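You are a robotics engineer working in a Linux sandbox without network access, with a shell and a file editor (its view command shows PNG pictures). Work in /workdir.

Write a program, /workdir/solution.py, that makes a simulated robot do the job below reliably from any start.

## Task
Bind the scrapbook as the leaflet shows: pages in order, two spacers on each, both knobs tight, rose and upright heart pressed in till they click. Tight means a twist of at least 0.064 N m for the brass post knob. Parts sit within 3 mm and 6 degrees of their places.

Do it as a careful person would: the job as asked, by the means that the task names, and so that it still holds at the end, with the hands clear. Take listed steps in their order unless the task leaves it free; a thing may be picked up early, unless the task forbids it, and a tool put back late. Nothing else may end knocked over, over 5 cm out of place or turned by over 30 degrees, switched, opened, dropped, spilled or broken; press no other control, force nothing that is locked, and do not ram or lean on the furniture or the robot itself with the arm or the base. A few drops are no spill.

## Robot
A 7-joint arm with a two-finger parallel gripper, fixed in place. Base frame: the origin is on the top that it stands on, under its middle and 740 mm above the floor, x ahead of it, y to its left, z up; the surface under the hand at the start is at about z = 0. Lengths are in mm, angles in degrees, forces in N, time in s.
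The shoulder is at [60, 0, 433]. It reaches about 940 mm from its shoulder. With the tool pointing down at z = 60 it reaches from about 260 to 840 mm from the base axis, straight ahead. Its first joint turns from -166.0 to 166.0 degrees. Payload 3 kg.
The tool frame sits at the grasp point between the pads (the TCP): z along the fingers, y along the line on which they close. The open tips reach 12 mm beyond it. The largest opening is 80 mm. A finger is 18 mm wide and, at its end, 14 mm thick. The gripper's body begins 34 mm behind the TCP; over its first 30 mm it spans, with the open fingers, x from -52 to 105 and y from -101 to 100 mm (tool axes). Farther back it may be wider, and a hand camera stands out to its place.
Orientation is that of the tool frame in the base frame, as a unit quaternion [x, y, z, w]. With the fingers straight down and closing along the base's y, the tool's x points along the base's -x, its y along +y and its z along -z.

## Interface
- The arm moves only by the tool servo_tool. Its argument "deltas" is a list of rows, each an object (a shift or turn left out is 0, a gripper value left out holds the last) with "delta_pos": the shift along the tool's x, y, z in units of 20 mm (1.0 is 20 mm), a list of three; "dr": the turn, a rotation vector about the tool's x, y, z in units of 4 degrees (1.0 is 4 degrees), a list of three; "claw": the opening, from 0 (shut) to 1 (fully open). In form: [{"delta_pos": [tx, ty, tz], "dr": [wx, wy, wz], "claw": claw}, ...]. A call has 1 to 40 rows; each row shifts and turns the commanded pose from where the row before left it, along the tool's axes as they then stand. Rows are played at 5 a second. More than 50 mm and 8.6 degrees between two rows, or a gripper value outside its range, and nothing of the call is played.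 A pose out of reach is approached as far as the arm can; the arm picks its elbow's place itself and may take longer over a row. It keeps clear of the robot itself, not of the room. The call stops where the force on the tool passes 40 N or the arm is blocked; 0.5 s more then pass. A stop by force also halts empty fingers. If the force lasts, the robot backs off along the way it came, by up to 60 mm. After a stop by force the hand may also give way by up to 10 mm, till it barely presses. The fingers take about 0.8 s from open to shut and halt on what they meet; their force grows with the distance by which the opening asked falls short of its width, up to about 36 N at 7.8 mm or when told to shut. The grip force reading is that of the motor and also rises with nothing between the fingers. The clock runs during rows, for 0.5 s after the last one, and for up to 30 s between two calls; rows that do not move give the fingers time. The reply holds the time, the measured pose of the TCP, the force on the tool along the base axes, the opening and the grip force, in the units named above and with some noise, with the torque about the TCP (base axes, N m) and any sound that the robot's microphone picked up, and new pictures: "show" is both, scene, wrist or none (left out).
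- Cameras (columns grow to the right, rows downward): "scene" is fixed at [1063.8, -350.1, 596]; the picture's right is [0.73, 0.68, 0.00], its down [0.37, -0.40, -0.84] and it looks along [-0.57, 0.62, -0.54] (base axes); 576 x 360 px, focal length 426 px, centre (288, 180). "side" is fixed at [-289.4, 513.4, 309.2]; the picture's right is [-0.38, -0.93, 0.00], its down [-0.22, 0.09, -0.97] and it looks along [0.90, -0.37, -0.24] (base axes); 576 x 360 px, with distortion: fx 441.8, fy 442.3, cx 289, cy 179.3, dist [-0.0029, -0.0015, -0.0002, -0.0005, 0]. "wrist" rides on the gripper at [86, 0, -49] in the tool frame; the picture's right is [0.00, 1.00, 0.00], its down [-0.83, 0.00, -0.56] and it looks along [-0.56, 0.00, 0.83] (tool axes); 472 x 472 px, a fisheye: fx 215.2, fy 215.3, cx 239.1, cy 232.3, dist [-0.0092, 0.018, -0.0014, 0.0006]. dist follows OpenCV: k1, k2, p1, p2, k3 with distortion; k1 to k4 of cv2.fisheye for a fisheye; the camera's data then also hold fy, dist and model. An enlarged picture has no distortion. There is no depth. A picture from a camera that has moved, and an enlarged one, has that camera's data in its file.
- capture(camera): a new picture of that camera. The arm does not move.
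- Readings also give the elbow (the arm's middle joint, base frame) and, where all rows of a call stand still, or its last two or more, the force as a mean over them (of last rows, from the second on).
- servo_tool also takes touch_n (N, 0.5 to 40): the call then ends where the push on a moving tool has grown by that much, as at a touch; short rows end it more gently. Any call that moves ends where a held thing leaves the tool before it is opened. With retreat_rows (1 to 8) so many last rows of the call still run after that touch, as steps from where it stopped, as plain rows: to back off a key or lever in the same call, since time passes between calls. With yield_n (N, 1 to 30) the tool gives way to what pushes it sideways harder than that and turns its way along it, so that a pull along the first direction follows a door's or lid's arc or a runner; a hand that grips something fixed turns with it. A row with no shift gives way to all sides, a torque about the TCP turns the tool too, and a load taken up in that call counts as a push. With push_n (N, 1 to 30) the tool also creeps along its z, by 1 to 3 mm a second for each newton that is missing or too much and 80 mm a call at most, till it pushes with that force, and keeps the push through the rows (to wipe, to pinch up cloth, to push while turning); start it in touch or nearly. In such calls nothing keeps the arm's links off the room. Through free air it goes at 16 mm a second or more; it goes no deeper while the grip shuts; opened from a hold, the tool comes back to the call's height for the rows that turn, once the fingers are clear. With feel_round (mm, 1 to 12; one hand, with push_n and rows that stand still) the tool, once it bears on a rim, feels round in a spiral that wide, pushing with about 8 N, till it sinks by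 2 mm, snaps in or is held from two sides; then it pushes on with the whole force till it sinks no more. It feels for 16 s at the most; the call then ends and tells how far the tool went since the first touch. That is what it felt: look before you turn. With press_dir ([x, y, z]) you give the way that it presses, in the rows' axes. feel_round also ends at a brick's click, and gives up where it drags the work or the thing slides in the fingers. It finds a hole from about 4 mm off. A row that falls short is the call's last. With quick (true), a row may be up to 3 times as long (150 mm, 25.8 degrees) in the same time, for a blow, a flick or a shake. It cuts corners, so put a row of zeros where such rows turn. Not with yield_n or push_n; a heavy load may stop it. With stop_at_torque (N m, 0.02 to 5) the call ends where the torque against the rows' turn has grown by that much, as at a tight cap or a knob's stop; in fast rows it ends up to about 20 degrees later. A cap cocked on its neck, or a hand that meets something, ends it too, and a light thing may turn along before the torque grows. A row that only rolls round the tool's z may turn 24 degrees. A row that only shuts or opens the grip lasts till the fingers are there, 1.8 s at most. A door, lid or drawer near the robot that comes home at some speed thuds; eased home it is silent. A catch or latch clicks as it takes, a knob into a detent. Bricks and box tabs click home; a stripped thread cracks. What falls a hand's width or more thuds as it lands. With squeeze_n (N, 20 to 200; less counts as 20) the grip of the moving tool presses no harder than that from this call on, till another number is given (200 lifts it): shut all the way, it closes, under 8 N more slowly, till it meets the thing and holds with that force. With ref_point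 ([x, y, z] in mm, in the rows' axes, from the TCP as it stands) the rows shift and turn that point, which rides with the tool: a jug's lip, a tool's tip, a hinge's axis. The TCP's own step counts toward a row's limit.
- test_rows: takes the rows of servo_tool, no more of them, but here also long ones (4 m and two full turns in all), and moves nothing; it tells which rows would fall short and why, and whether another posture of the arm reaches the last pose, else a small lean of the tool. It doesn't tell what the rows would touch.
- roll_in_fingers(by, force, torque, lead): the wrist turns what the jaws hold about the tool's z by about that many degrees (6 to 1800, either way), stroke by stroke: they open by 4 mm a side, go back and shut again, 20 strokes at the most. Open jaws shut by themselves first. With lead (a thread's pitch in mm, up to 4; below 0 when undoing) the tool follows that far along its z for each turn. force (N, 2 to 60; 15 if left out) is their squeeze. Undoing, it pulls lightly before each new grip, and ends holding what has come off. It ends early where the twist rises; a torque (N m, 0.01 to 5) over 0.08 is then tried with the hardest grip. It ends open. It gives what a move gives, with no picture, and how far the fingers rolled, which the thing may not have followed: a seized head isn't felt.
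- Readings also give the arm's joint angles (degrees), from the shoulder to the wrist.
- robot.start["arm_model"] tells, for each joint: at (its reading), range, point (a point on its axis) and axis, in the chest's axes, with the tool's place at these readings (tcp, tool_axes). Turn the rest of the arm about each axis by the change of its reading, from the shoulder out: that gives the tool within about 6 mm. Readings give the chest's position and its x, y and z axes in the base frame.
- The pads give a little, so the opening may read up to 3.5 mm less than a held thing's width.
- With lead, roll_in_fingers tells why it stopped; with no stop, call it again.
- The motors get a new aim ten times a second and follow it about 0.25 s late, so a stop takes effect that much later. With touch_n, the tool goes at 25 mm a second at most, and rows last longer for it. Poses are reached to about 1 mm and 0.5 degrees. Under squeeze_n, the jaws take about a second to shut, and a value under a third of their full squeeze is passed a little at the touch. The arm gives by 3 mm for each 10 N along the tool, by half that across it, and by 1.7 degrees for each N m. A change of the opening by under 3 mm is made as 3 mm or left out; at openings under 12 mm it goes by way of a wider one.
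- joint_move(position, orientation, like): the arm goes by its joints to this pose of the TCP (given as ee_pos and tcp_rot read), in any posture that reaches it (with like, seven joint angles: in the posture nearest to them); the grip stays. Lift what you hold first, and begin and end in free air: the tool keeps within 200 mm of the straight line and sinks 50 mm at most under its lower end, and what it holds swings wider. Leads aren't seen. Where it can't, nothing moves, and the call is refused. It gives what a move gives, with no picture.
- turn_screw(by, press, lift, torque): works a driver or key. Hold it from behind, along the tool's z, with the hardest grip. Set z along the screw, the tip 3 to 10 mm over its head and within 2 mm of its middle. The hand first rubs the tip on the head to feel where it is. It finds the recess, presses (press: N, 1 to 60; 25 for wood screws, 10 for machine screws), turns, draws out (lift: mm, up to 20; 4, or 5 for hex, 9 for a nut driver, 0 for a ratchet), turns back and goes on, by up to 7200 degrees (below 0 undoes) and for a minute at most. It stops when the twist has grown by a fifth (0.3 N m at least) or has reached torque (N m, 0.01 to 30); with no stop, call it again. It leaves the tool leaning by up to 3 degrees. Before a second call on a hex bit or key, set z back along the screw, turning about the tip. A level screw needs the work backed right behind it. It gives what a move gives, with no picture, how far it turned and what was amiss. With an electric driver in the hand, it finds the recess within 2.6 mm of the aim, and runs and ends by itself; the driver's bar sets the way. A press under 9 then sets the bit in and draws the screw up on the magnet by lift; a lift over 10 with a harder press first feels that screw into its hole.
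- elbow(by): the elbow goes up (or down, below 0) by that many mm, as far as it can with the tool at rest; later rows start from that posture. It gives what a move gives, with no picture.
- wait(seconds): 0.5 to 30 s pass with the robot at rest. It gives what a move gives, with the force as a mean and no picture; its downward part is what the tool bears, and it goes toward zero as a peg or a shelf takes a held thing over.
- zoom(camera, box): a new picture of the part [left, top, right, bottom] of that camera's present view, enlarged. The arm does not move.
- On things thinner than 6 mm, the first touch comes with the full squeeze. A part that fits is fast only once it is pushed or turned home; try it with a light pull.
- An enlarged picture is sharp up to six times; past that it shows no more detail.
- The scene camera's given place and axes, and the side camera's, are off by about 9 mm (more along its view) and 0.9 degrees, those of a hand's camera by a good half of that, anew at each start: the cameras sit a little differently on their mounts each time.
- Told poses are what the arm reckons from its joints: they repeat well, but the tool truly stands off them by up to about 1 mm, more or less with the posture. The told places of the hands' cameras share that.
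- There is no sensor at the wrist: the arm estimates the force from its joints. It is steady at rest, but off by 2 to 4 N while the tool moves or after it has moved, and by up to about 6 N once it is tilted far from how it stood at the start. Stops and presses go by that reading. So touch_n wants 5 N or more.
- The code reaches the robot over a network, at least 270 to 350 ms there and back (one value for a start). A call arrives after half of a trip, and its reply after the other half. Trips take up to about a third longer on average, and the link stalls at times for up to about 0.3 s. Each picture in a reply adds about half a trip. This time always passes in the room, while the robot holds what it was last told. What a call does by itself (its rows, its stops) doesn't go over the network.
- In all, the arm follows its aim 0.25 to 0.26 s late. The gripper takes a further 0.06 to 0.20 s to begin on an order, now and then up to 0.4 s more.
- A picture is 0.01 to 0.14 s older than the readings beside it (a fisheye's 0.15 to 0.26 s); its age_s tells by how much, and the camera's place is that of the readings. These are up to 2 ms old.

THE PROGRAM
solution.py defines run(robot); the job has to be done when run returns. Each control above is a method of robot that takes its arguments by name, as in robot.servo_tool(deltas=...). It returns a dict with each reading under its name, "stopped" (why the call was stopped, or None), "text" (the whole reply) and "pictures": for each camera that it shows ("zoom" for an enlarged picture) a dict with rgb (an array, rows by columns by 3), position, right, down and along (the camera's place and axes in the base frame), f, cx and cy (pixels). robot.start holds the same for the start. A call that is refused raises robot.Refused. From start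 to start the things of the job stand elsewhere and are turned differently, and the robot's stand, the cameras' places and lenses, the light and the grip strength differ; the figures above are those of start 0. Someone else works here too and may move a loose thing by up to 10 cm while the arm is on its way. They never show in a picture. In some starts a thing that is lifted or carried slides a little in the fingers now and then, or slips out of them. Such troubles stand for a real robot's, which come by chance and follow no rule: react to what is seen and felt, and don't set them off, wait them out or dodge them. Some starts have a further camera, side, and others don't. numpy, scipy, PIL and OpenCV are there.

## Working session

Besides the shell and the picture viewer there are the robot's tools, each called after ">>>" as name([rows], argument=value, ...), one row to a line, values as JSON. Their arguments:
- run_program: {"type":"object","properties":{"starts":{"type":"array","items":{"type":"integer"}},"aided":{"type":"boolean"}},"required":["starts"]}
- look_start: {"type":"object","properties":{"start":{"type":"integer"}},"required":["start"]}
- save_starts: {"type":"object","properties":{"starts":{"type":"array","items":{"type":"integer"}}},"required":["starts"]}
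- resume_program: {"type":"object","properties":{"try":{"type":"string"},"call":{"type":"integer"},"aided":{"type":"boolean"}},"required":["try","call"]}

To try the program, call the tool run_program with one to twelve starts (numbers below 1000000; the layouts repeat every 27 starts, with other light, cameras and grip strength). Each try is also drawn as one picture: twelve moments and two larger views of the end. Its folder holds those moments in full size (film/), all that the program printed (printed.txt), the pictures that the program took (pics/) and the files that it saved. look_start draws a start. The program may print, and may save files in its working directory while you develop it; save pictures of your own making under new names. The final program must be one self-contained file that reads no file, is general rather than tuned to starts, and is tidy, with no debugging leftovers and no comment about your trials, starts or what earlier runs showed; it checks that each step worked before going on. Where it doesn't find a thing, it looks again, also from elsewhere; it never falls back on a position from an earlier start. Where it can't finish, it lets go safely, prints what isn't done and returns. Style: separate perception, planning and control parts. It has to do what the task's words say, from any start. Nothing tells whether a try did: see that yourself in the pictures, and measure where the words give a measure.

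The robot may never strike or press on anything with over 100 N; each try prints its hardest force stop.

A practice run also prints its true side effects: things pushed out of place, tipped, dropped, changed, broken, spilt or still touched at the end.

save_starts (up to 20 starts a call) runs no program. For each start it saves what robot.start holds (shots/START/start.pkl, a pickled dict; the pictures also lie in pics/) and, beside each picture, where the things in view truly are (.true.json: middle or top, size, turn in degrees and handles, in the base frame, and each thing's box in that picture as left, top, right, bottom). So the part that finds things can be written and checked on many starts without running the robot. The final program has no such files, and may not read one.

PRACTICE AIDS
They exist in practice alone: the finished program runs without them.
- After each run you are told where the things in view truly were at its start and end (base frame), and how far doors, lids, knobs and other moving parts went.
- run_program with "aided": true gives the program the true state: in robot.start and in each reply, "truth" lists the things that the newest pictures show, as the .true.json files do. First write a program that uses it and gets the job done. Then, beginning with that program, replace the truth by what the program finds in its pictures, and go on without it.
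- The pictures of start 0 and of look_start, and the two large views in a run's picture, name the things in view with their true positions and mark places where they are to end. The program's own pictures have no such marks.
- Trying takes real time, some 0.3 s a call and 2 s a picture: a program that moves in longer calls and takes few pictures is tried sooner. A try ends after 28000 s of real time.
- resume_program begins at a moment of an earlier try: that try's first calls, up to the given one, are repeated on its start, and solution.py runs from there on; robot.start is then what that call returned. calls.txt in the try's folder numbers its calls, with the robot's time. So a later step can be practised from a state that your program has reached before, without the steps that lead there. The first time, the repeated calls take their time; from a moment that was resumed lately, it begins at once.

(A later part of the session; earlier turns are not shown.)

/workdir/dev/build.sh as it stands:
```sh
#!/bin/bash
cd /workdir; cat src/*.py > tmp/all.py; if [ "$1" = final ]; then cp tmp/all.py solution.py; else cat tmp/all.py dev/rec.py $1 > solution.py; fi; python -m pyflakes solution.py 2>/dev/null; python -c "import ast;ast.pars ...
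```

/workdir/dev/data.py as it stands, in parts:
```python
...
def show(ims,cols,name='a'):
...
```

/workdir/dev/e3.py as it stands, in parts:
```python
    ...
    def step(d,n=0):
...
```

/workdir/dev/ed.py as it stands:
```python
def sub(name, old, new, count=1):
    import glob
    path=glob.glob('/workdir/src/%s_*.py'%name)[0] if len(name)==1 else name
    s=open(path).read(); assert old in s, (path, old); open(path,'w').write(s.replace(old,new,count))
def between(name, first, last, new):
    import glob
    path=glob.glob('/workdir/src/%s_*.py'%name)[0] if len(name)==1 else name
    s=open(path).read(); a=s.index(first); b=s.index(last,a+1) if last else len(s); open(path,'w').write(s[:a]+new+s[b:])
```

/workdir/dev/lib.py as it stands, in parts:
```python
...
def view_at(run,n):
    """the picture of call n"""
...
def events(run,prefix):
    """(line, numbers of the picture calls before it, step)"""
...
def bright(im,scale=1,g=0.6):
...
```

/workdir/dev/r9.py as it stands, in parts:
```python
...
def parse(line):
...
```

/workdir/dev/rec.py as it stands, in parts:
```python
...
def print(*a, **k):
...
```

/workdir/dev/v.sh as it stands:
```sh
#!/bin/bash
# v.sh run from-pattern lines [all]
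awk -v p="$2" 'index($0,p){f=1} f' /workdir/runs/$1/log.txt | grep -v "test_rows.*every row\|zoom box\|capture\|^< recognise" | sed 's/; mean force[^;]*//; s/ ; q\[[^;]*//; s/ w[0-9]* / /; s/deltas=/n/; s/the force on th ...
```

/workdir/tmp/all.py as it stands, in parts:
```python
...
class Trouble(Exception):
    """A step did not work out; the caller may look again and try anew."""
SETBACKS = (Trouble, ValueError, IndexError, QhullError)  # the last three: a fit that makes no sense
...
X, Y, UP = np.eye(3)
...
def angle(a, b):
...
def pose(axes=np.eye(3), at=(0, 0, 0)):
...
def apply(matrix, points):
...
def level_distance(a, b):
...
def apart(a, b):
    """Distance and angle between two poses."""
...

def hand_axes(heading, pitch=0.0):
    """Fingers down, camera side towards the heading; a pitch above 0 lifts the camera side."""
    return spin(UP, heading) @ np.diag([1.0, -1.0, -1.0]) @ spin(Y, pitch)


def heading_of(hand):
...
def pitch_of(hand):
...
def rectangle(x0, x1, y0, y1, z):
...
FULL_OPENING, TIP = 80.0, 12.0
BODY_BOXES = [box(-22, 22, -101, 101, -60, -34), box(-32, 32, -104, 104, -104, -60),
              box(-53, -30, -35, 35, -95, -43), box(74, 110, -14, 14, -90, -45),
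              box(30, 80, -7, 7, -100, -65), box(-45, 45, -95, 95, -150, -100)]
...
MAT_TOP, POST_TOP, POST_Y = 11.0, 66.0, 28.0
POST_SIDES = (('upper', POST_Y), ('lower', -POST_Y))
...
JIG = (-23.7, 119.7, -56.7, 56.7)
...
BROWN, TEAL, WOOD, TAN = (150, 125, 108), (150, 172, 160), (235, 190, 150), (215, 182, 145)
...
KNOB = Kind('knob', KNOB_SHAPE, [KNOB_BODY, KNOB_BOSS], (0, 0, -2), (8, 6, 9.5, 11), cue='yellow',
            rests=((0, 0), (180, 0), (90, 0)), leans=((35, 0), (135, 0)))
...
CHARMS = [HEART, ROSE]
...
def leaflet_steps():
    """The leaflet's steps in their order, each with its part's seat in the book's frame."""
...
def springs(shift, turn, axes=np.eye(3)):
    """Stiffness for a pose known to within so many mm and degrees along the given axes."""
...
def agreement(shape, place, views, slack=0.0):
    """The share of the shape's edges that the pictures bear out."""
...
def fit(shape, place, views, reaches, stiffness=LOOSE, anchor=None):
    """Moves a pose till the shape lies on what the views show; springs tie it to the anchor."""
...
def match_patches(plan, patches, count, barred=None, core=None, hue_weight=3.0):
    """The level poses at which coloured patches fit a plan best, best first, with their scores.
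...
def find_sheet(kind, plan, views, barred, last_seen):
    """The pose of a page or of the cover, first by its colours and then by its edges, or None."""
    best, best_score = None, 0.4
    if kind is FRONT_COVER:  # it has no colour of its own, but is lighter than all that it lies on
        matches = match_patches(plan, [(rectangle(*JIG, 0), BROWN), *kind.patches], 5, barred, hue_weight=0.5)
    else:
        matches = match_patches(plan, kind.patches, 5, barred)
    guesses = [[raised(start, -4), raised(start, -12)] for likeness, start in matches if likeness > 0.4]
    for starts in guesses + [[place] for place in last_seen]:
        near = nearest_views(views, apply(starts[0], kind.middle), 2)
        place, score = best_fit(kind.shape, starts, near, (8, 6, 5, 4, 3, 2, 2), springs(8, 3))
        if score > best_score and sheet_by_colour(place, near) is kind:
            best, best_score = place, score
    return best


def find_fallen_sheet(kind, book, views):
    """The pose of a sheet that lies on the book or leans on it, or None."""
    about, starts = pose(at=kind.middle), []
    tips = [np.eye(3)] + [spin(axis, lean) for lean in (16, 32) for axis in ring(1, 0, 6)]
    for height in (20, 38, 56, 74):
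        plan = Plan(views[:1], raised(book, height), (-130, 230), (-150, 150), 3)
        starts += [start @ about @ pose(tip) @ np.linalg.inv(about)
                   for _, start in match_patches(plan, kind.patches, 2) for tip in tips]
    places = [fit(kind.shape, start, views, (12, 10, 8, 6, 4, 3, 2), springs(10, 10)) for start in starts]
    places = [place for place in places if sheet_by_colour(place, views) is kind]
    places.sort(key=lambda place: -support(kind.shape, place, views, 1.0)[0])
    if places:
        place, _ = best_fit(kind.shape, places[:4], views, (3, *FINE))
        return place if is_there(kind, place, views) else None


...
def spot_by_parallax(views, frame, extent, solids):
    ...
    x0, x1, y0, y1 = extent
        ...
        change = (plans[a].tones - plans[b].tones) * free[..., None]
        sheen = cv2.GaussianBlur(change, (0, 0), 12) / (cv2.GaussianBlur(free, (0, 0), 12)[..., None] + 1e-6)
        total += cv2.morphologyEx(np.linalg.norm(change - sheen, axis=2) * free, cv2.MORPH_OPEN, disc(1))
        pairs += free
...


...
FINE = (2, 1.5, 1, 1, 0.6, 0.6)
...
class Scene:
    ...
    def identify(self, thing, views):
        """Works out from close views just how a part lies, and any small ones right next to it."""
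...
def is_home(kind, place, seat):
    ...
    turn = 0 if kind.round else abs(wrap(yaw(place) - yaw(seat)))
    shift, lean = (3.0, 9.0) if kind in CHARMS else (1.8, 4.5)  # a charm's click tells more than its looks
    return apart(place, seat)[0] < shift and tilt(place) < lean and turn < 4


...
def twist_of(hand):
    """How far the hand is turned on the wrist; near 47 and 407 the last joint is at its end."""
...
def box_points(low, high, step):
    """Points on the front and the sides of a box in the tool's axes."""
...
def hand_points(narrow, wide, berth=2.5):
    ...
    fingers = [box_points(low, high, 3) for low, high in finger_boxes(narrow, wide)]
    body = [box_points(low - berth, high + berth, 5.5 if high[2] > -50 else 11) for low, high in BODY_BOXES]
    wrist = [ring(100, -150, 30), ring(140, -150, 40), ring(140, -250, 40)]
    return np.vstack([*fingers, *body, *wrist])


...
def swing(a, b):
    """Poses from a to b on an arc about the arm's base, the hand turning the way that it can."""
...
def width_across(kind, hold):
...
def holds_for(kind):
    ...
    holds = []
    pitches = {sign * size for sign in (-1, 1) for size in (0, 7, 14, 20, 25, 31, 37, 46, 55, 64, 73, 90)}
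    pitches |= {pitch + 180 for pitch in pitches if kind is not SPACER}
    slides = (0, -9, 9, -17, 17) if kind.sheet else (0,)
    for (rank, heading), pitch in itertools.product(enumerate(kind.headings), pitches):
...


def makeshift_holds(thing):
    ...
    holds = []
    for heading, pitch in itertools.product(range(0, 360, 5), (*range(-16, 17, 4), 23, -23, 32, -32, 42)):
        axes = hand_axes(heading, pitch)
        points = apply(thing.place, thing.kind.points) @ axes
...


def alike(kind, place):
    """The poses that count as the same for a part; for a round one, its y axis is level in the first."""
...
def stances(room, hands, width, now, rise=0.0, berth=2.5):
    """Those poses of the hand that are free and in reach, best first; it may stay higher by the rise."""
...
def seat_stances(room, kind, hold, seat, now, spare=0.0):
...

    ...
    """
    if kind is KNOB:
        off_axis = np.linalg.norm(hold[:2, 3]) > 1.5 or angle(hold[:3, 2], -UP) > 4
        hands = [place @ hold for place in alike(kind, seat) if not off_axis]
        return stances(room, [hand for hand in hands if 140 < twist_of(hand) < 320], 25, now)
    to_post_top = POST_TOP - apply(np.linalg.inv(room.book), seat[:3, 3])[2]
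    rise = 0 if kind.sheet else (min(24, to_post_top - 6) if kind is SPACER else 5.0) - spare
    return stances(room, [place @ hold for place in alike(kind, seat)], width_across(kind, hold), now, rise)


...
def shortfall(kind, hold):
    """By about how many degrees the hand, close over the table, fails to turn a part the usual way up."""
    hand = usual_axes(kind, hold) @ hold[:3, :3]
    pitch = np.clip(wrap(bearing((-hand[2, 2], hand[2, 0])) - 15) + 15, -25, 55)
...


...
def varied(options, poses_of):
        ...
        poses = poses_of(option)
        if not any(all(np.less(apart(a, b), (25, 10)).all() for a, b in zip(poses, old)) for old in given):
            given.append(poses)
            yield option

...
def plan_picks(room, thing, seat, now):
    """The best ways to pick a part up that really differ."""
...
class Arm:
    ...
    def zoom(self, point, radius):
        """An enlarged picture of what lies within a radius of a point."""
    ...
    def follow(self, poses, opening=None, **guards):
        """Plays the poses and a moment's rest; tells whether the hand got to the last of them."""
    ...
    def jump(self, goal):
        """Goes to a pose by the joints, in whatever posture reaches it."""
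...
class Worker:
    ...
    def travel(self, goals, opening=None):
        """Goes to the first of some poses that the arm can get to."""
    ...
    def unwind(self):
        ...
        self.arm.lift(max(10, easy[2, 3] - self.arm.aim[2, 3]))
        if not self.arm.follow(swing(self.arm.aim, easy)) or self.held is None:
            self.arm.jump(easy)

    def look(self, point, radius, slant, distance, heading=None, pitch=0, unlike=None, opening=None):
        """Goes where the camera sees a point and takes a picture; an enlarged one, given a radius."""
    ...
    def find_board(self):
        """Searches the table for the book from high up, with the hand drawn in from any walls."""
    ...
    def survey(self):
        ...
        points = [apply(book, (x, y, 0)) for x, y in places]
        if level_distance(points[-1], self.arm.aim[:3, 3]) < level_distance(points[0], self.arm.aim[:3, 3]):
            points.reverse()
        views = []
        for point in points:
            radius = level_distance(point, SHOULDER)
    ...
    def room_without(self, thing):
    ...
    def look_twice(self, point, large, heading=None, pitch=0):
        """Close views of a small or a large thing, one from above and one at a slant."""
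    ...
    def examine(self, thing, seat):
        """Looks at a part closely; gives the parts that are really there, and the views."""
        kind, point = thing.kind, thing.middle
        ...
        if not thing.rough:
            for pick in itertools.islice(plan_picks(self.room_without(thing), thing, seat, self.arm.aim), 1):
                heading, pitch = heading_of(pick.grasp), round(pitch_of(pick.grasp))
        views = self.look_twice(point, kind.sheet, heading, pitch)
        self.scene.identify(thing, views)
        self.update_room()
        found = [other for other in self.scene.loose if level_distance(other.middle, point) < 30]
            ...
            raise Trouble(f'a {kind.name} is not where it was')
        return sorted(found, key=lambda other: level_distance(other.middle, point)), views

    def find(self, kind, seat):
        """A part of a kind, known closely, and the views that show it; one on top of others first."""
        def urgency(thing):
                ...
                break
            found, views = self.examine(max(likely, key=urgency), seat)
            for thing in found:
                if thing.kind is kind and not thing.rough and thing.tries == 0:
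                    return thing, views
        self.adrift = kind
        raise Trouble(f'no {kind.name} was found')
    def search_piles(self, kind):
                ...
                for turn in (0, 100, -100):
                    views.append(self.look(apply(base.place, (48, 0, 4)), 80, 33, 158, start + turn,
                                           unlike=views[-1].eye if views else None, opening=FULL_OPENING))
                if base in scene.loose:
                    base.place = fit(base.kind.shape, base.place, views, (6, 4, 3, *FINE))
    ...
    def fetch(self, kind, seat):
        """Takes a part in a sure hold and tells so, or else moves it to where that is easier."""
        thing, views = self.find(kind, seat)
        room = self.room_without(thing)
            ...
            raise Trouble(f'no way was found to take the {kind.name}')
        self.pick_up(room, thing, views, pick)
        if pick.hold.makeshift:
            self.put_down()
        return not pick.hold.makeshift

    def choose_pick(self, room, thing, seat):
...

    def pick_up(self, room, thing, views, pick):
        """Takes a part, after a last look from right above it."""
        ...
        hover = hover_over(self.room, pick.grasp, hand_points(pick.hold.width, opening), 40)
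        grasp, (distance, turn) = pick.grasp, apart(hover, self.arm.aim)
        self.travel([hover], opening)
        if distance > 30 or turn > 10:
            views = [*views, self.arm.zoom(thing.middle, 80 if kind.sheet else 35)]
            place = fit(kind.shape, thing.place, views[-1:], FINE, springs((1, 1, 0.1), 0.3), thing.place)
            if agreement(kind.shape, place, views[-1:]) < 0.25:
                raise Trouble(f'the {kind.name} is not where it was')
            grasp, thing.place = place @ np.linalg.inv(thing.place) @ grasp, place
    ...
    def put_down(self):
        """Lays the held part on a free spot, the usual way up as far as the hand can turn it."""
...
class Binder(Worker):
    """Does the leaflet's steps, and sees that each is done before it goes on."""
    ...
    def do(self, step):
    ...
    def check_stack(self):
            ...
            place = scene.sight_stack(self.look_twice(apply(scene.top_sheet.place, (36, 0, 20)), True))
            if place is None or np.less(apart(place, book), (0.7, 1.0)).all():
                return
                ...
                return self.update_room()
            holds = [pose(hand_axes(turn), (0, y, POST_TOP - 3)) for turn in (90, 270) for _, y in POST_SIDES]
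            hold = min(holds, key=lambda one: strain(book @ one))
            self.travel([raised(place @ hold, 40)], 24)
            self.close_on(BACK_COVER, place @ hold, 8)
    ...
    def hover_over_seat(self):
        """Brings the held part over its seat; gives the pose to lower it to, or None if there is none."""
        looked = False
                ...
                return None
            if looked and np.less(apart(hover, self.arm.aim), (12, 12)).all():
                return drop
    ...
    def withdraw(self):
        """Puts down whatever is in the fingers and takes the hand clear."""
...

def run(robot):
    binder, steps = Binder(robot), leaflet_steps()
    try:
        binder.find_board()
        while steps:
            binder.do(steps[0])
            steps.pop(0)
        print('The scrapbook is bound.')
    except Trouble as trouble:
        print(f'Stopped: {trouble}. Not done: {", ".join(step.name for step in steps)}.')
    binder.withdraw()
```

```bash
cd /workdir/dev; cat > e2.py <<'EOF'
from ed import *
sub('e', """        matches = match_patches(plan, [(rectangle(*JIG, 0), BROWN), *kind.patches], 5, barred, hue_weight=0.5)
""", """        framed = [(rectangle(*JIG, 0), BROWN), *kind.patches]
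        matches = match_patches(plan, framed, 5, barred, hue_weight=0.5)
""")
sub('e', """    places = [fit(kind.shape, start, views, (12, 10, 8, 6, 4, 3, 2), springs(10, 10)) for start in starts]
""", """    reaches = (12, 10, 8, 6, 4, 3, 2)
    places = [fit(kind.shape, start, views, reaches, springs(10, 10)) for start in starts]
""")
sub('e', """        sheen = cv2.GaussianBlur(change, (0, 0), 12) / (cv2.GaussianBlur(free, (0, 0), 12)[..., None] + 1e-6)
""", """        share = cv2.GaussianBlur(free, (0, 0), 12)[..., None] + 1e-6
        sheen = cv2.GaussianBlur(change, (0, 0), 12) / share
""")
sub('e', """    shift, lean = (3.0, 9.0) if kind in CHARMS else (1.8, 4.5)  # a charm's click tells more than its looks
""", """    shift, lean = (3.0, 9.0) if kind in CHARMS else (1.8, 4.5)  # a click tells more than the looks
""")
sub('f', """    body = [box_points(low - berth, high + berth, 5.5 if high[2] > -50 else 11) for low, high in BODY_BOXES]
""", """    body = [box_points(low - berth, high + berth, 5.5 if high[2] > -50 else 11)
            for low, high in BODY_BOXES]
""")
sub('f', """    pitches = {sign * size for sign in (-1, 1) for size in (0, 7, 14, 20, 25, 31, 37, 46, 55, 64, 73, 90)}
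""", """    pitches = {sign * size for sign in (-1, 1)
               for size in (0, 7, 14, 20, 25, 31, 37, 46, 55, 64, 73, 90)}
""")
sub('f', """    for heading, pitch in itertools.product(range(0, 360, 5), (*range(-16, 17, 4), 23, -23, 32, -32, 42)):
""", """    pitches = (*range(-16, 17, 4), 23, -23, 32, -32, 42)
    for heading, pitch in itertools.product(range(0, 360, 5), pitches):
""")
sub('f', """    if kind is KNOB:
        off_axis = np.linalg.norm(hold[:2, 3]) > 1.5 or angle(hold[:3, 2], -UP) > 4
        hands = [place @ hold for place in alike(kind, seat) if not off_axis]
        return stances(room, [hand for hand in hands if 140 < twist_of(hand) < 320], 25, now)
""", """    hands = [place @ hold for place in alike(kind, seat)]
    if kind is KNOB:
        if np.linalg.norm(hold[:2, 3]) > 1.5 or angle(hold[:3, 2], -UP) > 4:  # it would not spin true
            return []
        return stances(room, [hand for hand in hands if 140 < twist_of(hand) < 320], 25, now)
""")
sub('f', """    return stances(room, [place @ hold for place in alike(kind, seat)], width_across(kind, hold), now, rise)
""", """    return stances(room, hands, width_across(kind, hold), now, rise)
""")
sub('f', '''    """By about how many degrees the hand, close over the table, fails to turn a part the usual way up."""
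''', '''    """By about how many degrees the hand, low over the table, fails to turn a part the usual way up."""
''')
sub('f', """        if not any(all(np.less(apart(a, b), (25, 10)).all() for a, b in zip(poses, old)) for old in given):
""", """        if not any(all(within(a, b, 25, 10) for a, b in zip(poses, old)) for old in given):
""")
sub('a', '''def hand_axes(heading''', '''def within(a, b, distance, turn):
    return bool(np.less(apart(a, b), (distance, turn)).all())


def hand_axes(heading''')
sub('h', "np.less(apart(place, book), (0.7, 1.0)).all()", "within(place, book, 0.7, 1.0)")
sub('h', "np.less(apart(hover, self.arm.aim), (12, 12)).all()", "within(hover, self.arm.aim, 12, 12)")
sub('h', """        grasp, (distance, turn) = pick.grasp, apart(hover, self.arm.aim)
        self.travel([hover], opening)
        if distance > 30 or turn > 10:
            views = [*views, self.arm.zoom(thing.middle, 80 if kind.sheet else 35)]
            place = fit(kind.shape, thing.place, views[-1:], FINE, springs((1, 1, 0.1), 0.3), thing.place)
            if agreement(kind.shape, place, views[-1:]) < 0.25:
""", """        grasp, just_seen = pick.grasp, within(hover, self.arm.aim, 30, 10)
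        self.travel([hover], opening)
        if not just_seen:
            views = [self.arm.zoom(thing.middle, 80 if kind.sheet else 35)]
            place = fit(kind.shape, thing.place, views, FINE, springs((1, 1, 0.1), 0.3), thing.place)
            if agreement(kind.shape, place, views) < 0.25:
""")
sub('h', "def pick_up(self, room, thing, views, pick):", "def pick_up(self, room, thing, pick):")
sub('h', "self.pick_up(room, thing, views, pick)", "self.pick_up(room, thing, pick)")
sub('h', "thing, views = self.find(kind, seat)", "thing = self.find(kind, seat)")
sub('h', '''        """A part of a kind, known closely, and the views that show it; one on top of others first."""''', '''        """A part of a kind, known closely; one on top of others first."""''')
sub('h', """            found, views = self.examine(max(likely, key=urgency), seat)
            for thing in found:
                if thing.kind is kind and not thing.rough and thing.tries == 0:
                    return thing, views
""", """            for thing in self.examine(max(likely, key=urgency), seat):
                if thing.kind is kind and not thing.rough and thing.tries == 0:
                    return thing
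""")
sub('h', '''        """Looks at a part closely; gives the parts that are really there, and the views."""''', '''        """Looks at a part closely; gives the parts that are really there."""''')
sub('h', """            for pick in itertools.islice(plan_picks(self.room_without(thing), thing, seat, self.arm.aim), 1):
                heading, pitch = heading_of(pick.grasp), round(pitch_of(pick.grasp))
        views = self.look_twice(point, kind.sheet, heading, pitch)
        self.scene.identify(thing, views)
""", """            pick = next(plan_picks(self.room_without(thing), thing, seat, self.arm.aim), None)
            if pick is not None:
                heading, pitch = heading_of(pick.grasp), round(pitch_of(pick.grasp))
        self.scene.identify(thing, self.look_twice(point, kind.sheet, heading, pitch))
""")
sub('h', "return sorted(found, key=lambda other: level_distance(other.middle, point)), views", "return sorted(found, key=lambda other: level_distance(other.middle, point))")
sub('h', """        if level_distance(points[-1], self.arm.aim[:3, 3]) < level_distance(points[0], self.arm.aim[:3, 3]):
            points.reverse()
        views = []
""", """        here, views = self.arm.aim[:3, 3], []
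        if level_distance(points[-1], here) < level_distance(points[0], here):
            points.reverse()
""")
sub('h', """                    views.append(self.look(apply(base.place, (48, 0, 4)), 80, 33, 158, start + turn,
                                           unlike=views[-1].eye if views else None, opening=FULL_OPENING))
""", """                    last = views[-1].eye if views else None
                    views.append(self.look(apply(base.place, (48, 0, 4)), 80, 33, 158, start + turn,
                                           unlike=last, opening=FULL_OPENING))
""")
sub('h', """            holds = [pose(hand_axes(turn), (0, y, POST_TOP - 3)) for turn in (90, 270) for _, y in POST_SIDES]
""", """            holds = [pose(hand_axes(turn), (0, y, POST_TOP - 3))
                     for turn in (90, 270) for _, y in POST_SIDES]
""")
sub('h', '''        """Brings the held part over its seat; gives the pose to lower it to, or None if there is none."""''', '''        """Brings the held part over its seat; gives the pose to lower it to, if there is one."""''')
sub('h', """        if not self.arm.follow(swing(self.arm.aim, easy)) or self.held is None:
            self.arm.jump(easy)
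""", """        arrived = self.arm.follow(swing(self.arm.aim, easy))
        if self.arm.reading['stopped']:
            raise Trouble(self.arm.reading['stopped'])
        if not arrived or self.held is None:
            self.arm.jump(easy)
""")
between('h', "def run(robot):", None, '''def run(robot):
    binder, steps = Binder(robot), leaflet_steps()
    try:
        binder.find_board()
        while steps:
            binder.do(steps[0])
            steps.pop(0)
        print('The scrapbook is bound.')
    except Trouble as trouble:
        print(f'Stopped: {trouble}. Not done: {", ".join(step.name for step in steps)}.')
    try:
        binder.withdraw()
    except SETBACKS as setback:
        print(f'The hand could not be taken clear: {setback}.')
''')
sub('h', """                self.put_down()
            except Trouble:
                self.arm.lower""", """                self.put_down()
            except SETBACKS:
                self.arm.lower""")
EOF
python e2.py; cd ..; awk 'length>105{print FILENAME": "FNR": "length}' src/*.py; grep -n "find(\|examine(\|pick_up(" dev/x*.py dev/rec.py; dev/build.sh; python -c "import runpy; runpy.run_path('solution.py')"; python - <<'EOF'
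import re,ast
s=open('/workdir/tmp/all.py').read(); t=ast.parse(s)
names=set()
for n in ast.walk(t):
    if isinstance(n,(ast.FunctionDef,ast.ClassDef)): names.add(n.name)
for n in t.body:
    if isinstance(n,ast.Assign):
        for x in ast.walk(n.targets[0]):
            if isinstance(x,ast.Name): names.add(x.id)
print([n for n in names if len(re.findall(r'\b'+n+r'\b',s))<2])
EOF
```

```text
dev/x2.py:19:            found,views=w.examine(near[0],seats[t.kind])
dev/x5.py:13:                w.pick_up(*w.find(kind, seat), seat); break
dev/x6.py:10:            try: w.examine(t, S.book)
2310 solution.py
['__post_init__', 'SOCKET_TOP']
```

```bash
cd /workdir; sed -i '/^SOCKET_TOP = /d' src/b_kit.py; grep -n SOCKET_TOP dev/x*.py dev/rec.py; dev/build.sh; python -c "import runpy; runpy.run_path('solution.py')"
```

```text
2309 solution.py
```

>>> run_program(starts=[160,161,154,136])

```text
start 160: the program ran to its end; ended at 956 s after 587 calls; force stops 0; side effects: none; picture: runs/028_start160/film.png
truly, at the start (base frame, mm): pink album page middle [261.0, -214.0, 16.0], turned -90.0 degrees; pearl spacer middle [-36.0, -289.0, 4.0], turned -62.0 degrees; pearl spacer middle [51.0, -329.0, 7.0], turned -92.0 degrees; green album page middle [60.0, -742.0, 16.0], turned 178.0 degrees; pearl spacer middle [261.0, -382.0, 15.0], turned -111.0 degrees; pearl spacer middle [339.0, -283.0, 7.0], turned 93.0 degrees; yellow album page middle [133.0, -214.0, 16.0], turned -90.0 degrees; pearl spacer middle [162.0, -370.0, 15.0], turned -159.0 degrees; pearl spacer middle [216.0, -318.0, 15.0], turned -10.0 degrees; blue album page middle [339.0, -789.0, 15.0], turned 81.0 degrees; pearl spacer middle [250.0, -345.0, 15.0], turned 147.0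 degrees; pearl spacer middle [339.0, -179.0, 4.0], turned 89.0 degrees; front cover middle [271.0, -470.0, 17.0], turned -90.0 degrees; brass post knob middle [102.0, -583.0, 19.0], turned -174.0 degrees; brass post knob middle [25.0, -591.0, 8.0], turned -17.0 degrees; red paper rose middle [211.0, -592.0, 23.0], turned -19.0 degrees
truly, at the end (base frame, mm): pink album page middle [205.0, -415.0, 52.0], turned -83.0 degrees; pearl spacer middle [-36.0, -289.0, 4.0], turned -62.0 degrees; pearl spacer middle [51.0, -329.0, 7.0], turned -92.0 degrees; green album page middle [60.0, -742.0, 16.0], turned 178.0 degrees; pearl spacer middle [261.0, -382.0, 15.0], turned -111.0 degrees; pearl spacer middle [339.0, -283.0, 7.0], turned 93.0 degrees; yellow album page middle [133.0, -214.0, 16.0], turned -90.0 degrees; pearl spacer middle [162.0, -370.0, 15.0], turned -159.0 degrees; pearl spacer middle [216.0, -318.0, 15.0], turned -10.0 degrees; blue album page middle [339.0, -789.0, 15.0], turned 81.0 degrees; pearl spacer middle [250.0, -345.0, 15.0], turned 147.0 degrees; pearl spacer middle [339.0, -179.0, 4.0], turned 89.0 degrees; front cover middle [272.0, -470.0, 17.0], turned -90.0 degrees; brass post knob middle [102.0, -583.0, 19.0], turned -174.0 degrees; brass post knob middle [25.0, -591.0, 8.0], turned -17.0 degrees; red paper rose middle [211.0, -592.0, 23.0], turned -19.0 degrees
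pink page: stopped in row 12: the held thing left the tool; the commanded pose is now the measured one
pink page: no pink page was found
pink page: no pink page was found
pink page: no pink page was found
pink page: no pink page was found
pink page: no pink page was found
pink page: no pink page was found
pink page: no pink page was found
pink page: no pink page was found
pink page: no pink page was found
pink page: no pink page was found
pink page: no pink page was found
pink page: no pink page was found
pink page: no pink page was found
pink page: no pink page was found
pink page: no pink page was found
Stopped: too many tries. Not done: pink page, upper spacer on the pink page, lower spacer on the pink page, green page, upper spacer on the green page, lower spacer on the green page, yellow page, upper spacer on the yellow page, lower spacer on the yellow page, blue page, upper spacer on the blue page, lower spacer on the blue page, front cover, upper knob, lower knob, heart, rose.

start 161: the program ran to its end; ended at 1794 s after 1094 calls; force stops 0; side effects: none; picture: runs/028_start161/film.png
truly, at the start (base frame, mm): pink album page middle [240.0, 251.0, 16.0], turned 59.0 degrees; pearl spacer middle [450.0, 24.0, 15.0], turned 21.0 degrees; pearl spacer middle [603.0, -15.0, 7.0], turned 131.0 degrees; green album page middle [874.0, 25.0, 16.0], turned 22.0 degrees; pearl spacer middle [377.0, 263.0, 15.0], turned -115.0 degrees; pearl spacer middle [366.0, 208.0, 15.0], turned 102.0 degrees; yellow album page middle [349.0, 91.0, 16.0], turned -1.0 degrees; pearl spacer middle [655.0, 167.0, 15.0], turned 91.0 degrees; blue album page middle [856.0, 188.0, 16.0], turned 75.0 degrees; pearl spacer middle [232.0, 148.0, 15.0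], turned -174.0 degrees; pearl spacer middle [415.0, 248.0, 15.0], turned -102.0 degrees; front cover middle [570.0, 221.0, 17.0], turned 0.0 degrees; brass post knob middle [698.0, 55.0, 19.0], turned 0.0 degrees; brass post knob middle [698.0, 110.0, 19.0], turned 0.0 degrees; red paper rose middle [715.0, 181.0, 22.0], turned 2.0 degrees; heart charm middle [722.0, 264.0, 18.0], turned 36.0 degrees
truly, at the end (base frame, mm): pink album page middle [577.0, 94.0, 28.0], turned 0.0 degrees; pearl spacer middle [523.0, 122.0, 50.0], turned 42.0 degrees; pearl spacer middle [522.0, 66.0, 61.0], turned 116.0 degrees; green album page middle [576.0, 94.0, 39.0], turned -1.0 degrees; pearl spacer middle [523.0, 123.0, 29.0], turned -145.0 degrees; pearl spacer middle [523.0, 67.0, 40.0], turned 81.0 degrees; yellow album page middle [577.0, 95.0, 49.0], turned 0.0 degrees; pearl spacer middle [523.0, 67.0, 50.0], turned 75.0 degrees; blue album page middle [577.0, 94.0, 60.0], turned 0.0 degrees; pearl spacer middle [522.0, 67.0, 29.0], turned 155.0 degrees; pearl spacer middle [523.0, 123.0, 40.0], turned -114.0 degrees; front cover middle [570.0, 95.0, 71.0], turned 0.0 degrees; brass post knob middle [522.0, 123.0, 77.0], turned -25.0 degrees; brass post knob middle [522.0, 67.0, 77.0], turned -44.0 degrees; red paper rose middle [582.0, 84.0, 81.0], turned 47.0 degrees; heart charm middle [582.0, 115.0, 77.0], turned 0.0 degrees
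blue page: a blue page is not where it was
blue page: the blue page is not seen in its place
blue page: the blue page is not seen well in the fingers
upper spacer on the blue page: a spacer is not where it was
upper spacer on the blue page: no spacer was found
The scrapbook is bound.

start 154: the program ran to its end; ended at 1244 s after 860 calls; force stops 0; side effects: none; picture: runs/028_start154/film.png
truly, at the start (base frame, mm): pink album page middle [244.0, 338.0, 16.0], turned 179.0 degrees; pearl spacer middle [623.0, 122.0, 4.0], turned 61.0 degrees; pearl spacer middle [476.0, 130.0, 4.0], turned 29.0 degrees; green album page middle [796.0, 149.0, 15.0], turned 44.0 degrees; pearl spacer middle [452.0, 324.0, 15.0], turned 163.0 degrees; pearl spacer middle [354.0, 259.0, 15.0], turned -130.0 degrees; yellow album page middle [264.0, 233.0, 16.0], turned 0.0 degrees; pearl spacer middle [360.0, 303.0, 15.0], turned -10.0 degrees; pearl spacer middle [454.0, 363.0, 15.0], turned 7.0 degrees; blue album page middle [806.0, 359.0, 16.0], turned 89.0 degrees; pearl spacer middle [223.0, 421.0, 15.0], turned 28.0 degrees; pearl spacer middle [451.0, 426.0, 15.0], turned -46.0 degrees; front cover middle [549.0, 359.0, 17.0], turned -177.0 degrees; brass post knob middle [642.0, 184.0, 19.0], turned -157.0 degrees; brass post knob middle [623.0, 238.0, 19.0], turned 85.0 degrees; red paper rose middle [649.0, 325.0, 28.0], turned 0.0 degrees
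truly, at the end (base frame, mm): pink album page middle [526.0, 245.0, 28.0], turned 0.0 degrees; pearl spacer middle [623.0, 122.0, 4.0], turned 61.0 degrees; pearl spacer middle [476.0, 130.0, 4.0], turned 29.0 degrees; green album page middle [526.0, 245.0, 39.0], turned 0.0 degrees; pearl spacer middle [472.0, 273.0, 40.0], turned 149.0 degrees; pearl spacer middle [472.0, 273.0, 51.0], turned -131.0 degrees; yellow album page middle [525.0, 245.0, 49.0], turned 0.0 degrees; pearl spacer middle [472.0, 217.0, 51.0], turned -27.0 degrees; pearl spacer middle [472.0, 217.0, 40.0], turned -8.0 degrees; blue album page middle [740.0, 303.0, 16.0], turned 89.0 degrees; pearl spacer middle [472.0, 216.0, 29.0], turned -5.0 degrees; pearl spacer middle [472.0, 273.0, 29.0], turned -51.0 degrees; front cover middle [549.0, 359.0, 17.0], turned -177.0 degrees; brass post knob middle [642.0, 184.0, 19.0], turned -157.0 degrees; brass post knob middle [623.0, 238.0, 19.0], turned 85.0 degrees; red paper rose middle [649.0, 325.0, 28.0], turned 0.0 degrees
pink page: the pink page was not lifted
pink page: the pink page is not where it was
yellow page: the yellow page was not lifted
blue page: a blue page is not where it was
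blue page: a blue page is not where it was
blue page: a blue page is not where it was
blue page: a blue page is not where it was
blue page: a blue page is not where it was
blue page: a blue page is not where it was
blue page: a blue page is not where it was
blue page: a blue page is not where it was
blue page: a blue page is not where it was
blue page: a blue page is not where it was
blue page: a blue page is not where it was
blue page: a blue page is not where it was
blue page: a blue page is not where it was
blue page: a blue page is not where it was
blue page: a blue page is not where it was
Stopped: too many tries. Not done: blue page, upper spacer on the blue page, lower spacer on the blue page, front cover, upper knob, lower knob, heart, rose.

start 136: the program ran to its end; ended at 1560 s after 880 calls; force stops 0; side effects: none; picture: runs/028_start136/film.png
truly, at the start (base frame, mm): pink album page middle [264.0, 261.0, 16.0], turned 0.0 degrees; pearl spacer middle [543.0, 10.0, 4.0], turned -55.0 degrees; pearl spacer middle [396.0, 79.0, 15.0], turned -155.0 degrees; green album page middle [811.0, 118.0, 16.0], turned -174.0 degrees; pearl spacer middle [378.0, 325.0, 15.0], turned -153.0 degrees; pearl spacer middle [373.0, 282.0, 15.0], turned 177.0 degrees; yellow album page middle [264.0, 133.0, 16.0], turned 0.0 degrees; pearl spacer middle [425.0, 247.0, 15.0], turned 57.0 degrees; pearl spacer middle [376.0, 251.0, 15.0], turned -26.0 degrees; blue album page middle [829.0, 294.0, 16.0], turned -73.0 degrees; pearl spacer middle [299.0, 342.0, 7.0], turned 3.0 degrees; pearl spacer middle [354.0, 181.0, 15.0], turned -9.0 degrees; front cover middle [532.0, 266.0, 17.0], turned -177.0 degrees; brass post knob middle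 [632.0, 49.0, 12.0], turned 59.0 degrees; brass post knob middle [635.0, 145.0, 19.0], turned -86.0 degrees; red paper rose middle [649.0, 225.0, 28.0], turned 0.0 degrees
truly, at the end (base frame, mm): pink album page middle [526.0, 143.0, 28.0], turned -1.0 degrees; pearl spacer middle [472.0, 117.0, 50.0], turned -38.0 degrees; pearl spacer middle [473.0, 173.0, 61.0], turned 157.0 degrees; green album page middle [526.0, 144.0, 39.0], turned -1.0 degrees; pearl spacer middle [473.0, 173.0, 29.0], turned 158.0 degrees; pearl spacer middle [473.0, 172.0, 50.0], turned 155.0 degrees; yellow album page middle [526.0, 144.0, 49.0], turned -1.0 degrees; pearl spacer middle [472.0, 172.0, 40.0], turned 46.0 degrees; pearl spacer middle [472.0, 117.0, 29.0], turned -57.0 degrees; blue album page middle [526.0, 144.0, 60.0], turned -1.0 degrees; pearl spacer middle [472.0, 117.0, 61.0], turned -10.0 degrees; pearl spacer middle [472.0, 117.0, 40.0], turned -27.0 degrees; front cover middle [520.0, 145.0, 71.0], turned -1.0 degrees; brass post knob middle [472.0, 117.0, 77.0], turned 147.0 degrees; brass post knob middle [472.0, 173.0, 77.0], turned -77.0 degrees; red paper rose middle [533.0, 133.0, 81.0], turned 0.0 degrees
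lower spacer on the pink page: the fingers did not close on the spacer
yellow page: stopped in row 8: the held thing left the tool; the commanded pose is now the measured one
The scrapbook is bound.
```

```bash
cd /workdir; W=200 dev/v.sh 028_start160 "======== pink" 60
```

```text
> do ======== pink page (call 20)
> survey 
< take_stock leaflet [26.3, 213.7, -11.0] t0.0 y-0.9 pink page [261, -221, 19] t0; green page [54, -742, 17] t10; yellow page [133, -220, 18] t0; blue page [339, -784, 17] t10; front cover [271, -483,
< is_there True pink page [261.1, -160.0, 11.6] t0.1 y-90.1 [0.88, 0.87] 
< choose_pick cost 1.6 [-60.0, -0.0, 15.6] [0.0, -0.0] grasp [261.0, -220.0, 27.1] h-90 p-0 tw317 drop [145.1, -482.2, 39.3] h-90 p0 tw350 
< threaded_hole None 
< measure_hold [-60.27, 0.25, 15.52] [0.0, -0.0] 0.80 (expected [-59.99, -0.08, 15.83] [0.0, -0.0]) turn 0.2 
  #48 go n14 t74.3 ; [163.4, -462.7, 103.1] ; F[0.1, 1.4, -0.3] ; w14.5; stopped in row 12: the held thing left the tool; the commanded pose is now the measured one
!! pink page: stopped in row 12: the held thing left the tool; the commanded pose is now the measured one
> recover 
> survey 
< take_stock leaflet [25.5, 214.1, -10.7] t0.2 y-0.8 green page [54, -742, 17] t10; yellow page [133, -220, 18] t0; blue page [340, -785, 17] t10; front cover [271, -482, 19] t0; rose [211, -596, 30] 
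< find_fallen_sheet None (3.4s)
< sight_stack [0.1, -0.0, -0.2] t0.2 y-0.2 
< find_on_seat [-1.9, -0.5, 1.2] t1.7 y-0.2 0.36 
< find_on_seat [1.4, 2.4, -1.1] t2.3 y-0.3 0.41 
< find_on_seat [-0.5, 0.1, -0.5] t0.9 y-0.3 0.49 
!! pink page: no pink page was found
> recover 
> survey 
< take_stock leaflet [24.8, 213.8, -11.0] t0.0 y-0.9 green page [54, -742, 17] t10; yellow page [133, -221, 19] t0; blue page [340, -785, 16] t10; front cover [271, -482, 20] t1; spacer [216, -318, 18
< find_fallen_sheet None (4.7s)
< sight_stack [0.0, 0.1, -0.4] t0.2 y-0.1 
< find_on_seat [1.2, 1.0, -0.4] t2.7 y0.9 0.39 
< find_on_seat [0.3, -1.4, 0.8] t1.6 y0.5 0.39 
< find_on_seat [-0.8, 0.0, 2.7] t2.3 y-0.2 0.52 
!! pink page: no pink page was found
> recover 
> survey 
< take_stock leaflet [26.0, 214.0, -10.8] t0.1 y-0.9 green page [54, -742, 17] t10; yellow page [133, -220, 18] t0; blue page [340, -784, 17] t10; front cover [271, -482, 20] t0; rose [211, -594, 30] 
< find_fallen_sheet None (4.8s)
< sight_stack [0.1, 0.3, -0.9] t0.2 y-0.4 
< find_on_seat [-2.0, -0.8, 0.9] t1.8 y0.1 0.36 
< find_on_seat [1.4, 2.4, -1.0] t2.4 y-1.0 0.43 
< find_on_seat [-0.6, -0.1, -0.4] t1.0 y0.1 0.50 
!! pink page: no pink page was found
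> recover 
> survey 
< take_stock leaflet [22.9, 213.5, -10.8] t0.1 y-0.6 green page [54, -742, 17] t10; yellow page [133, -220, 19] t0; blue page [340, -784, 17] t10; front cover [271, -482, 20] t1; spacer [215, -319, 18
< find_fallen_sheet None (5.2s)
< sight_stack [-0.1, -0.3, -0.5] t0.2 y0.3 
< find_on_seat [1.1, 0.4, 1.0] t1.6 y0.4 0.34 
< find_on_seat [1.5, -1.6, 1.3] t2.6 y0.4 0.41 
< find_on_seat [-1.1, -0.2, 3.1] t2.4 y0.2 0.51 
!! pink page: no pink page was found
> recover 
> survey 
< take_stock leaflet [19.6, 213.8, -10.6] t0.2 y-0.4 green page [54, -742, 17] t10; yellow page [133, -220, 18] t0; blue page [340, -785, 16] t10; front cover [271, -482, 20] t0; rose [210, -595, 30] 
< find_fallen_sheet None (4.8s)
< sight_stack [-0.1, -0.0, -0.3] t0.1 y0.6 
< find_on_seat [-2.1, -2.2, 0.4] t1.2 y0.4 0.42 
< find_on_seat [1.7, 1.4, -0.7] t3.5 y-1.7 0.42 
< find_on_seat [-0.5, 0.1, -0.0] t1.1 y-0.0 0.49 
!! pink page: no pink page was found
> recover 
> survey 
< take_stock leaflet [15.3, 213.5, -10.5] t0.2 y-0.5 green page [54, -742, 17] t10; yellow page [133, -220, 18] t0; blue page [340, -785, 17] t10; front cover [271, -483, 20] t1; spacer [215, -319, 18
< find_fallen_sheet None (4.7s)
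< sight_stack [-0.3, 0.0, -0.6] t0.2 y0.2 
< find_on_seat [0.9, 1.0, -0.5] t2.6 y1.3 0.37 
```

View /workdir/runs/028_start160/film.png

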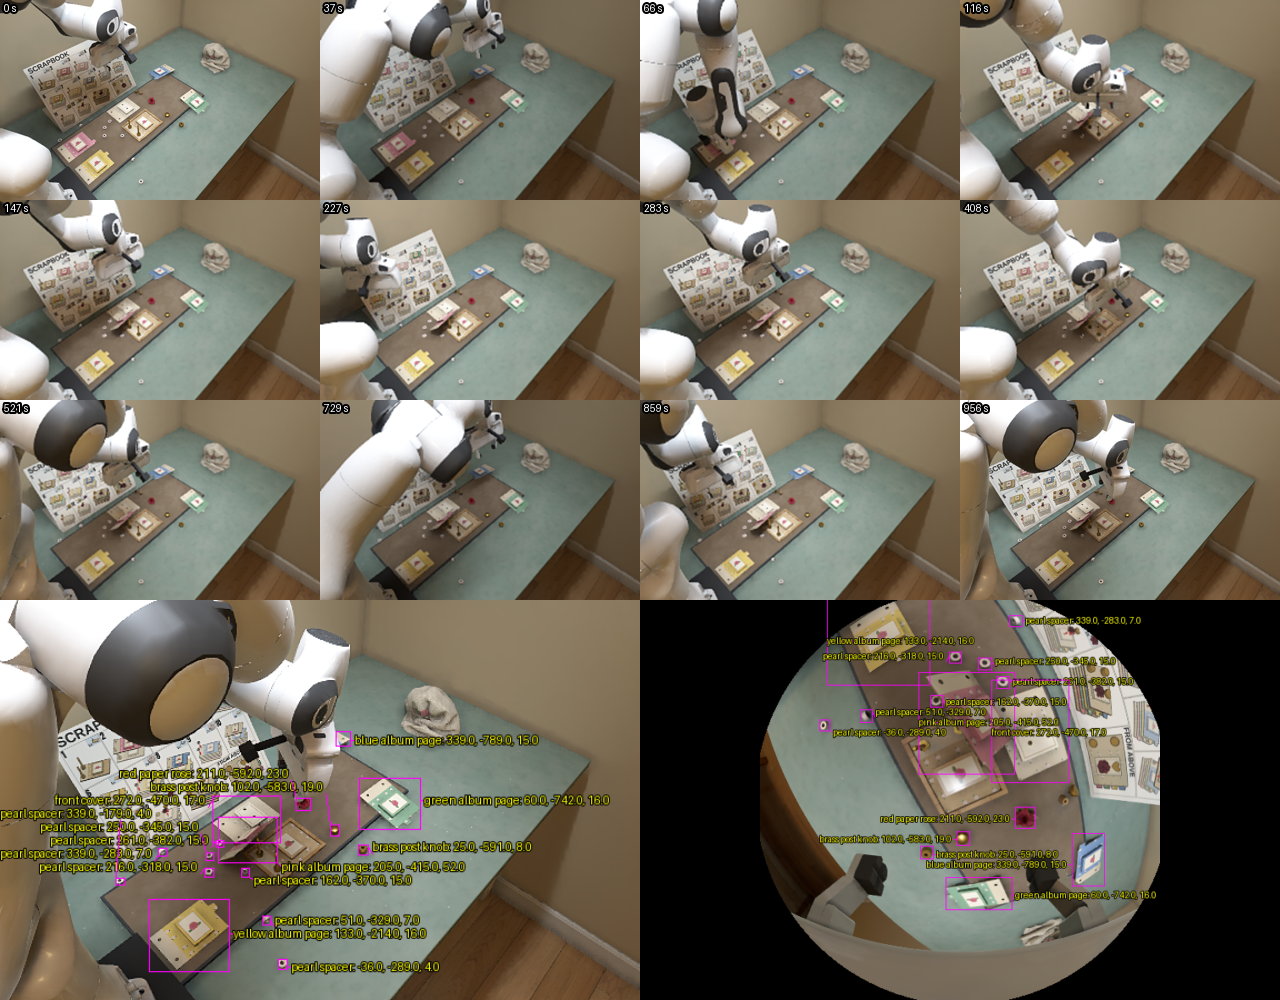

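```bash
cd /workdir/dev; cat > u30.py <<'EOF'
from lib import *
run='028_start160'
E=events(run,'< find_fallen_sheet')
print(E[0][1],E[1][1])
E2=events(run,'< sight_stack')
ims=[bright(view_at(run,n).lens['rgb'],1) for n in E[0][1][-2:]+E2[0][1][-2:]+E[1][1][-2:]]
print([i.shape for i in ims])
show([cv2.resize(i,(480,480)) for i in ims],3)
EOF
python u30.py; W=250 ./v.sh 028_start160 "#44 " 8 all
```

```text
[52, 55, 58, 61, 64, 67, 70, 73] [82, 85, 88, 92, 95, 98, 101, 104]
[(472, 472, 3), (472, 472, 3), (472, 472, 3), (472, 472, 3), (472, 472, 3), (472, 472, 3)]
  #44 go n5 t69.9 ; [261.4, -220.2, 62.9] ; F[-0.2, 1.7, 0.2] ; w65.2
< measure_hold [-60.27, 0.25, 15.52] [0.0, -0.0] 0.80 (expected [-59.99, -0.08, 15.83] [0.0, -0.0]) turn 0.2 
  #48 go n14 t74.3 ; [163.4, -462.7, 103.1] ; F[0.1, 1.4, -0.3] ; w14.5; stopped in row 12: the held thing left the tool; the commanded pose is now the measured one
!! pink page: stopped in row 12: the held thing left the tool; the commanded pose is now the measured one
> recover 
  #49 go n5 t76.1 ; [163.4, -462.3, 133.1] ; F[-0.1, -0.1, -1.1] ; w0.0
> survey 
  #51 go n14 t80.0 ; [93.3, -699.7, 200.5] ; F[-0.6, 2.4, 0.0] ; w80.0
```

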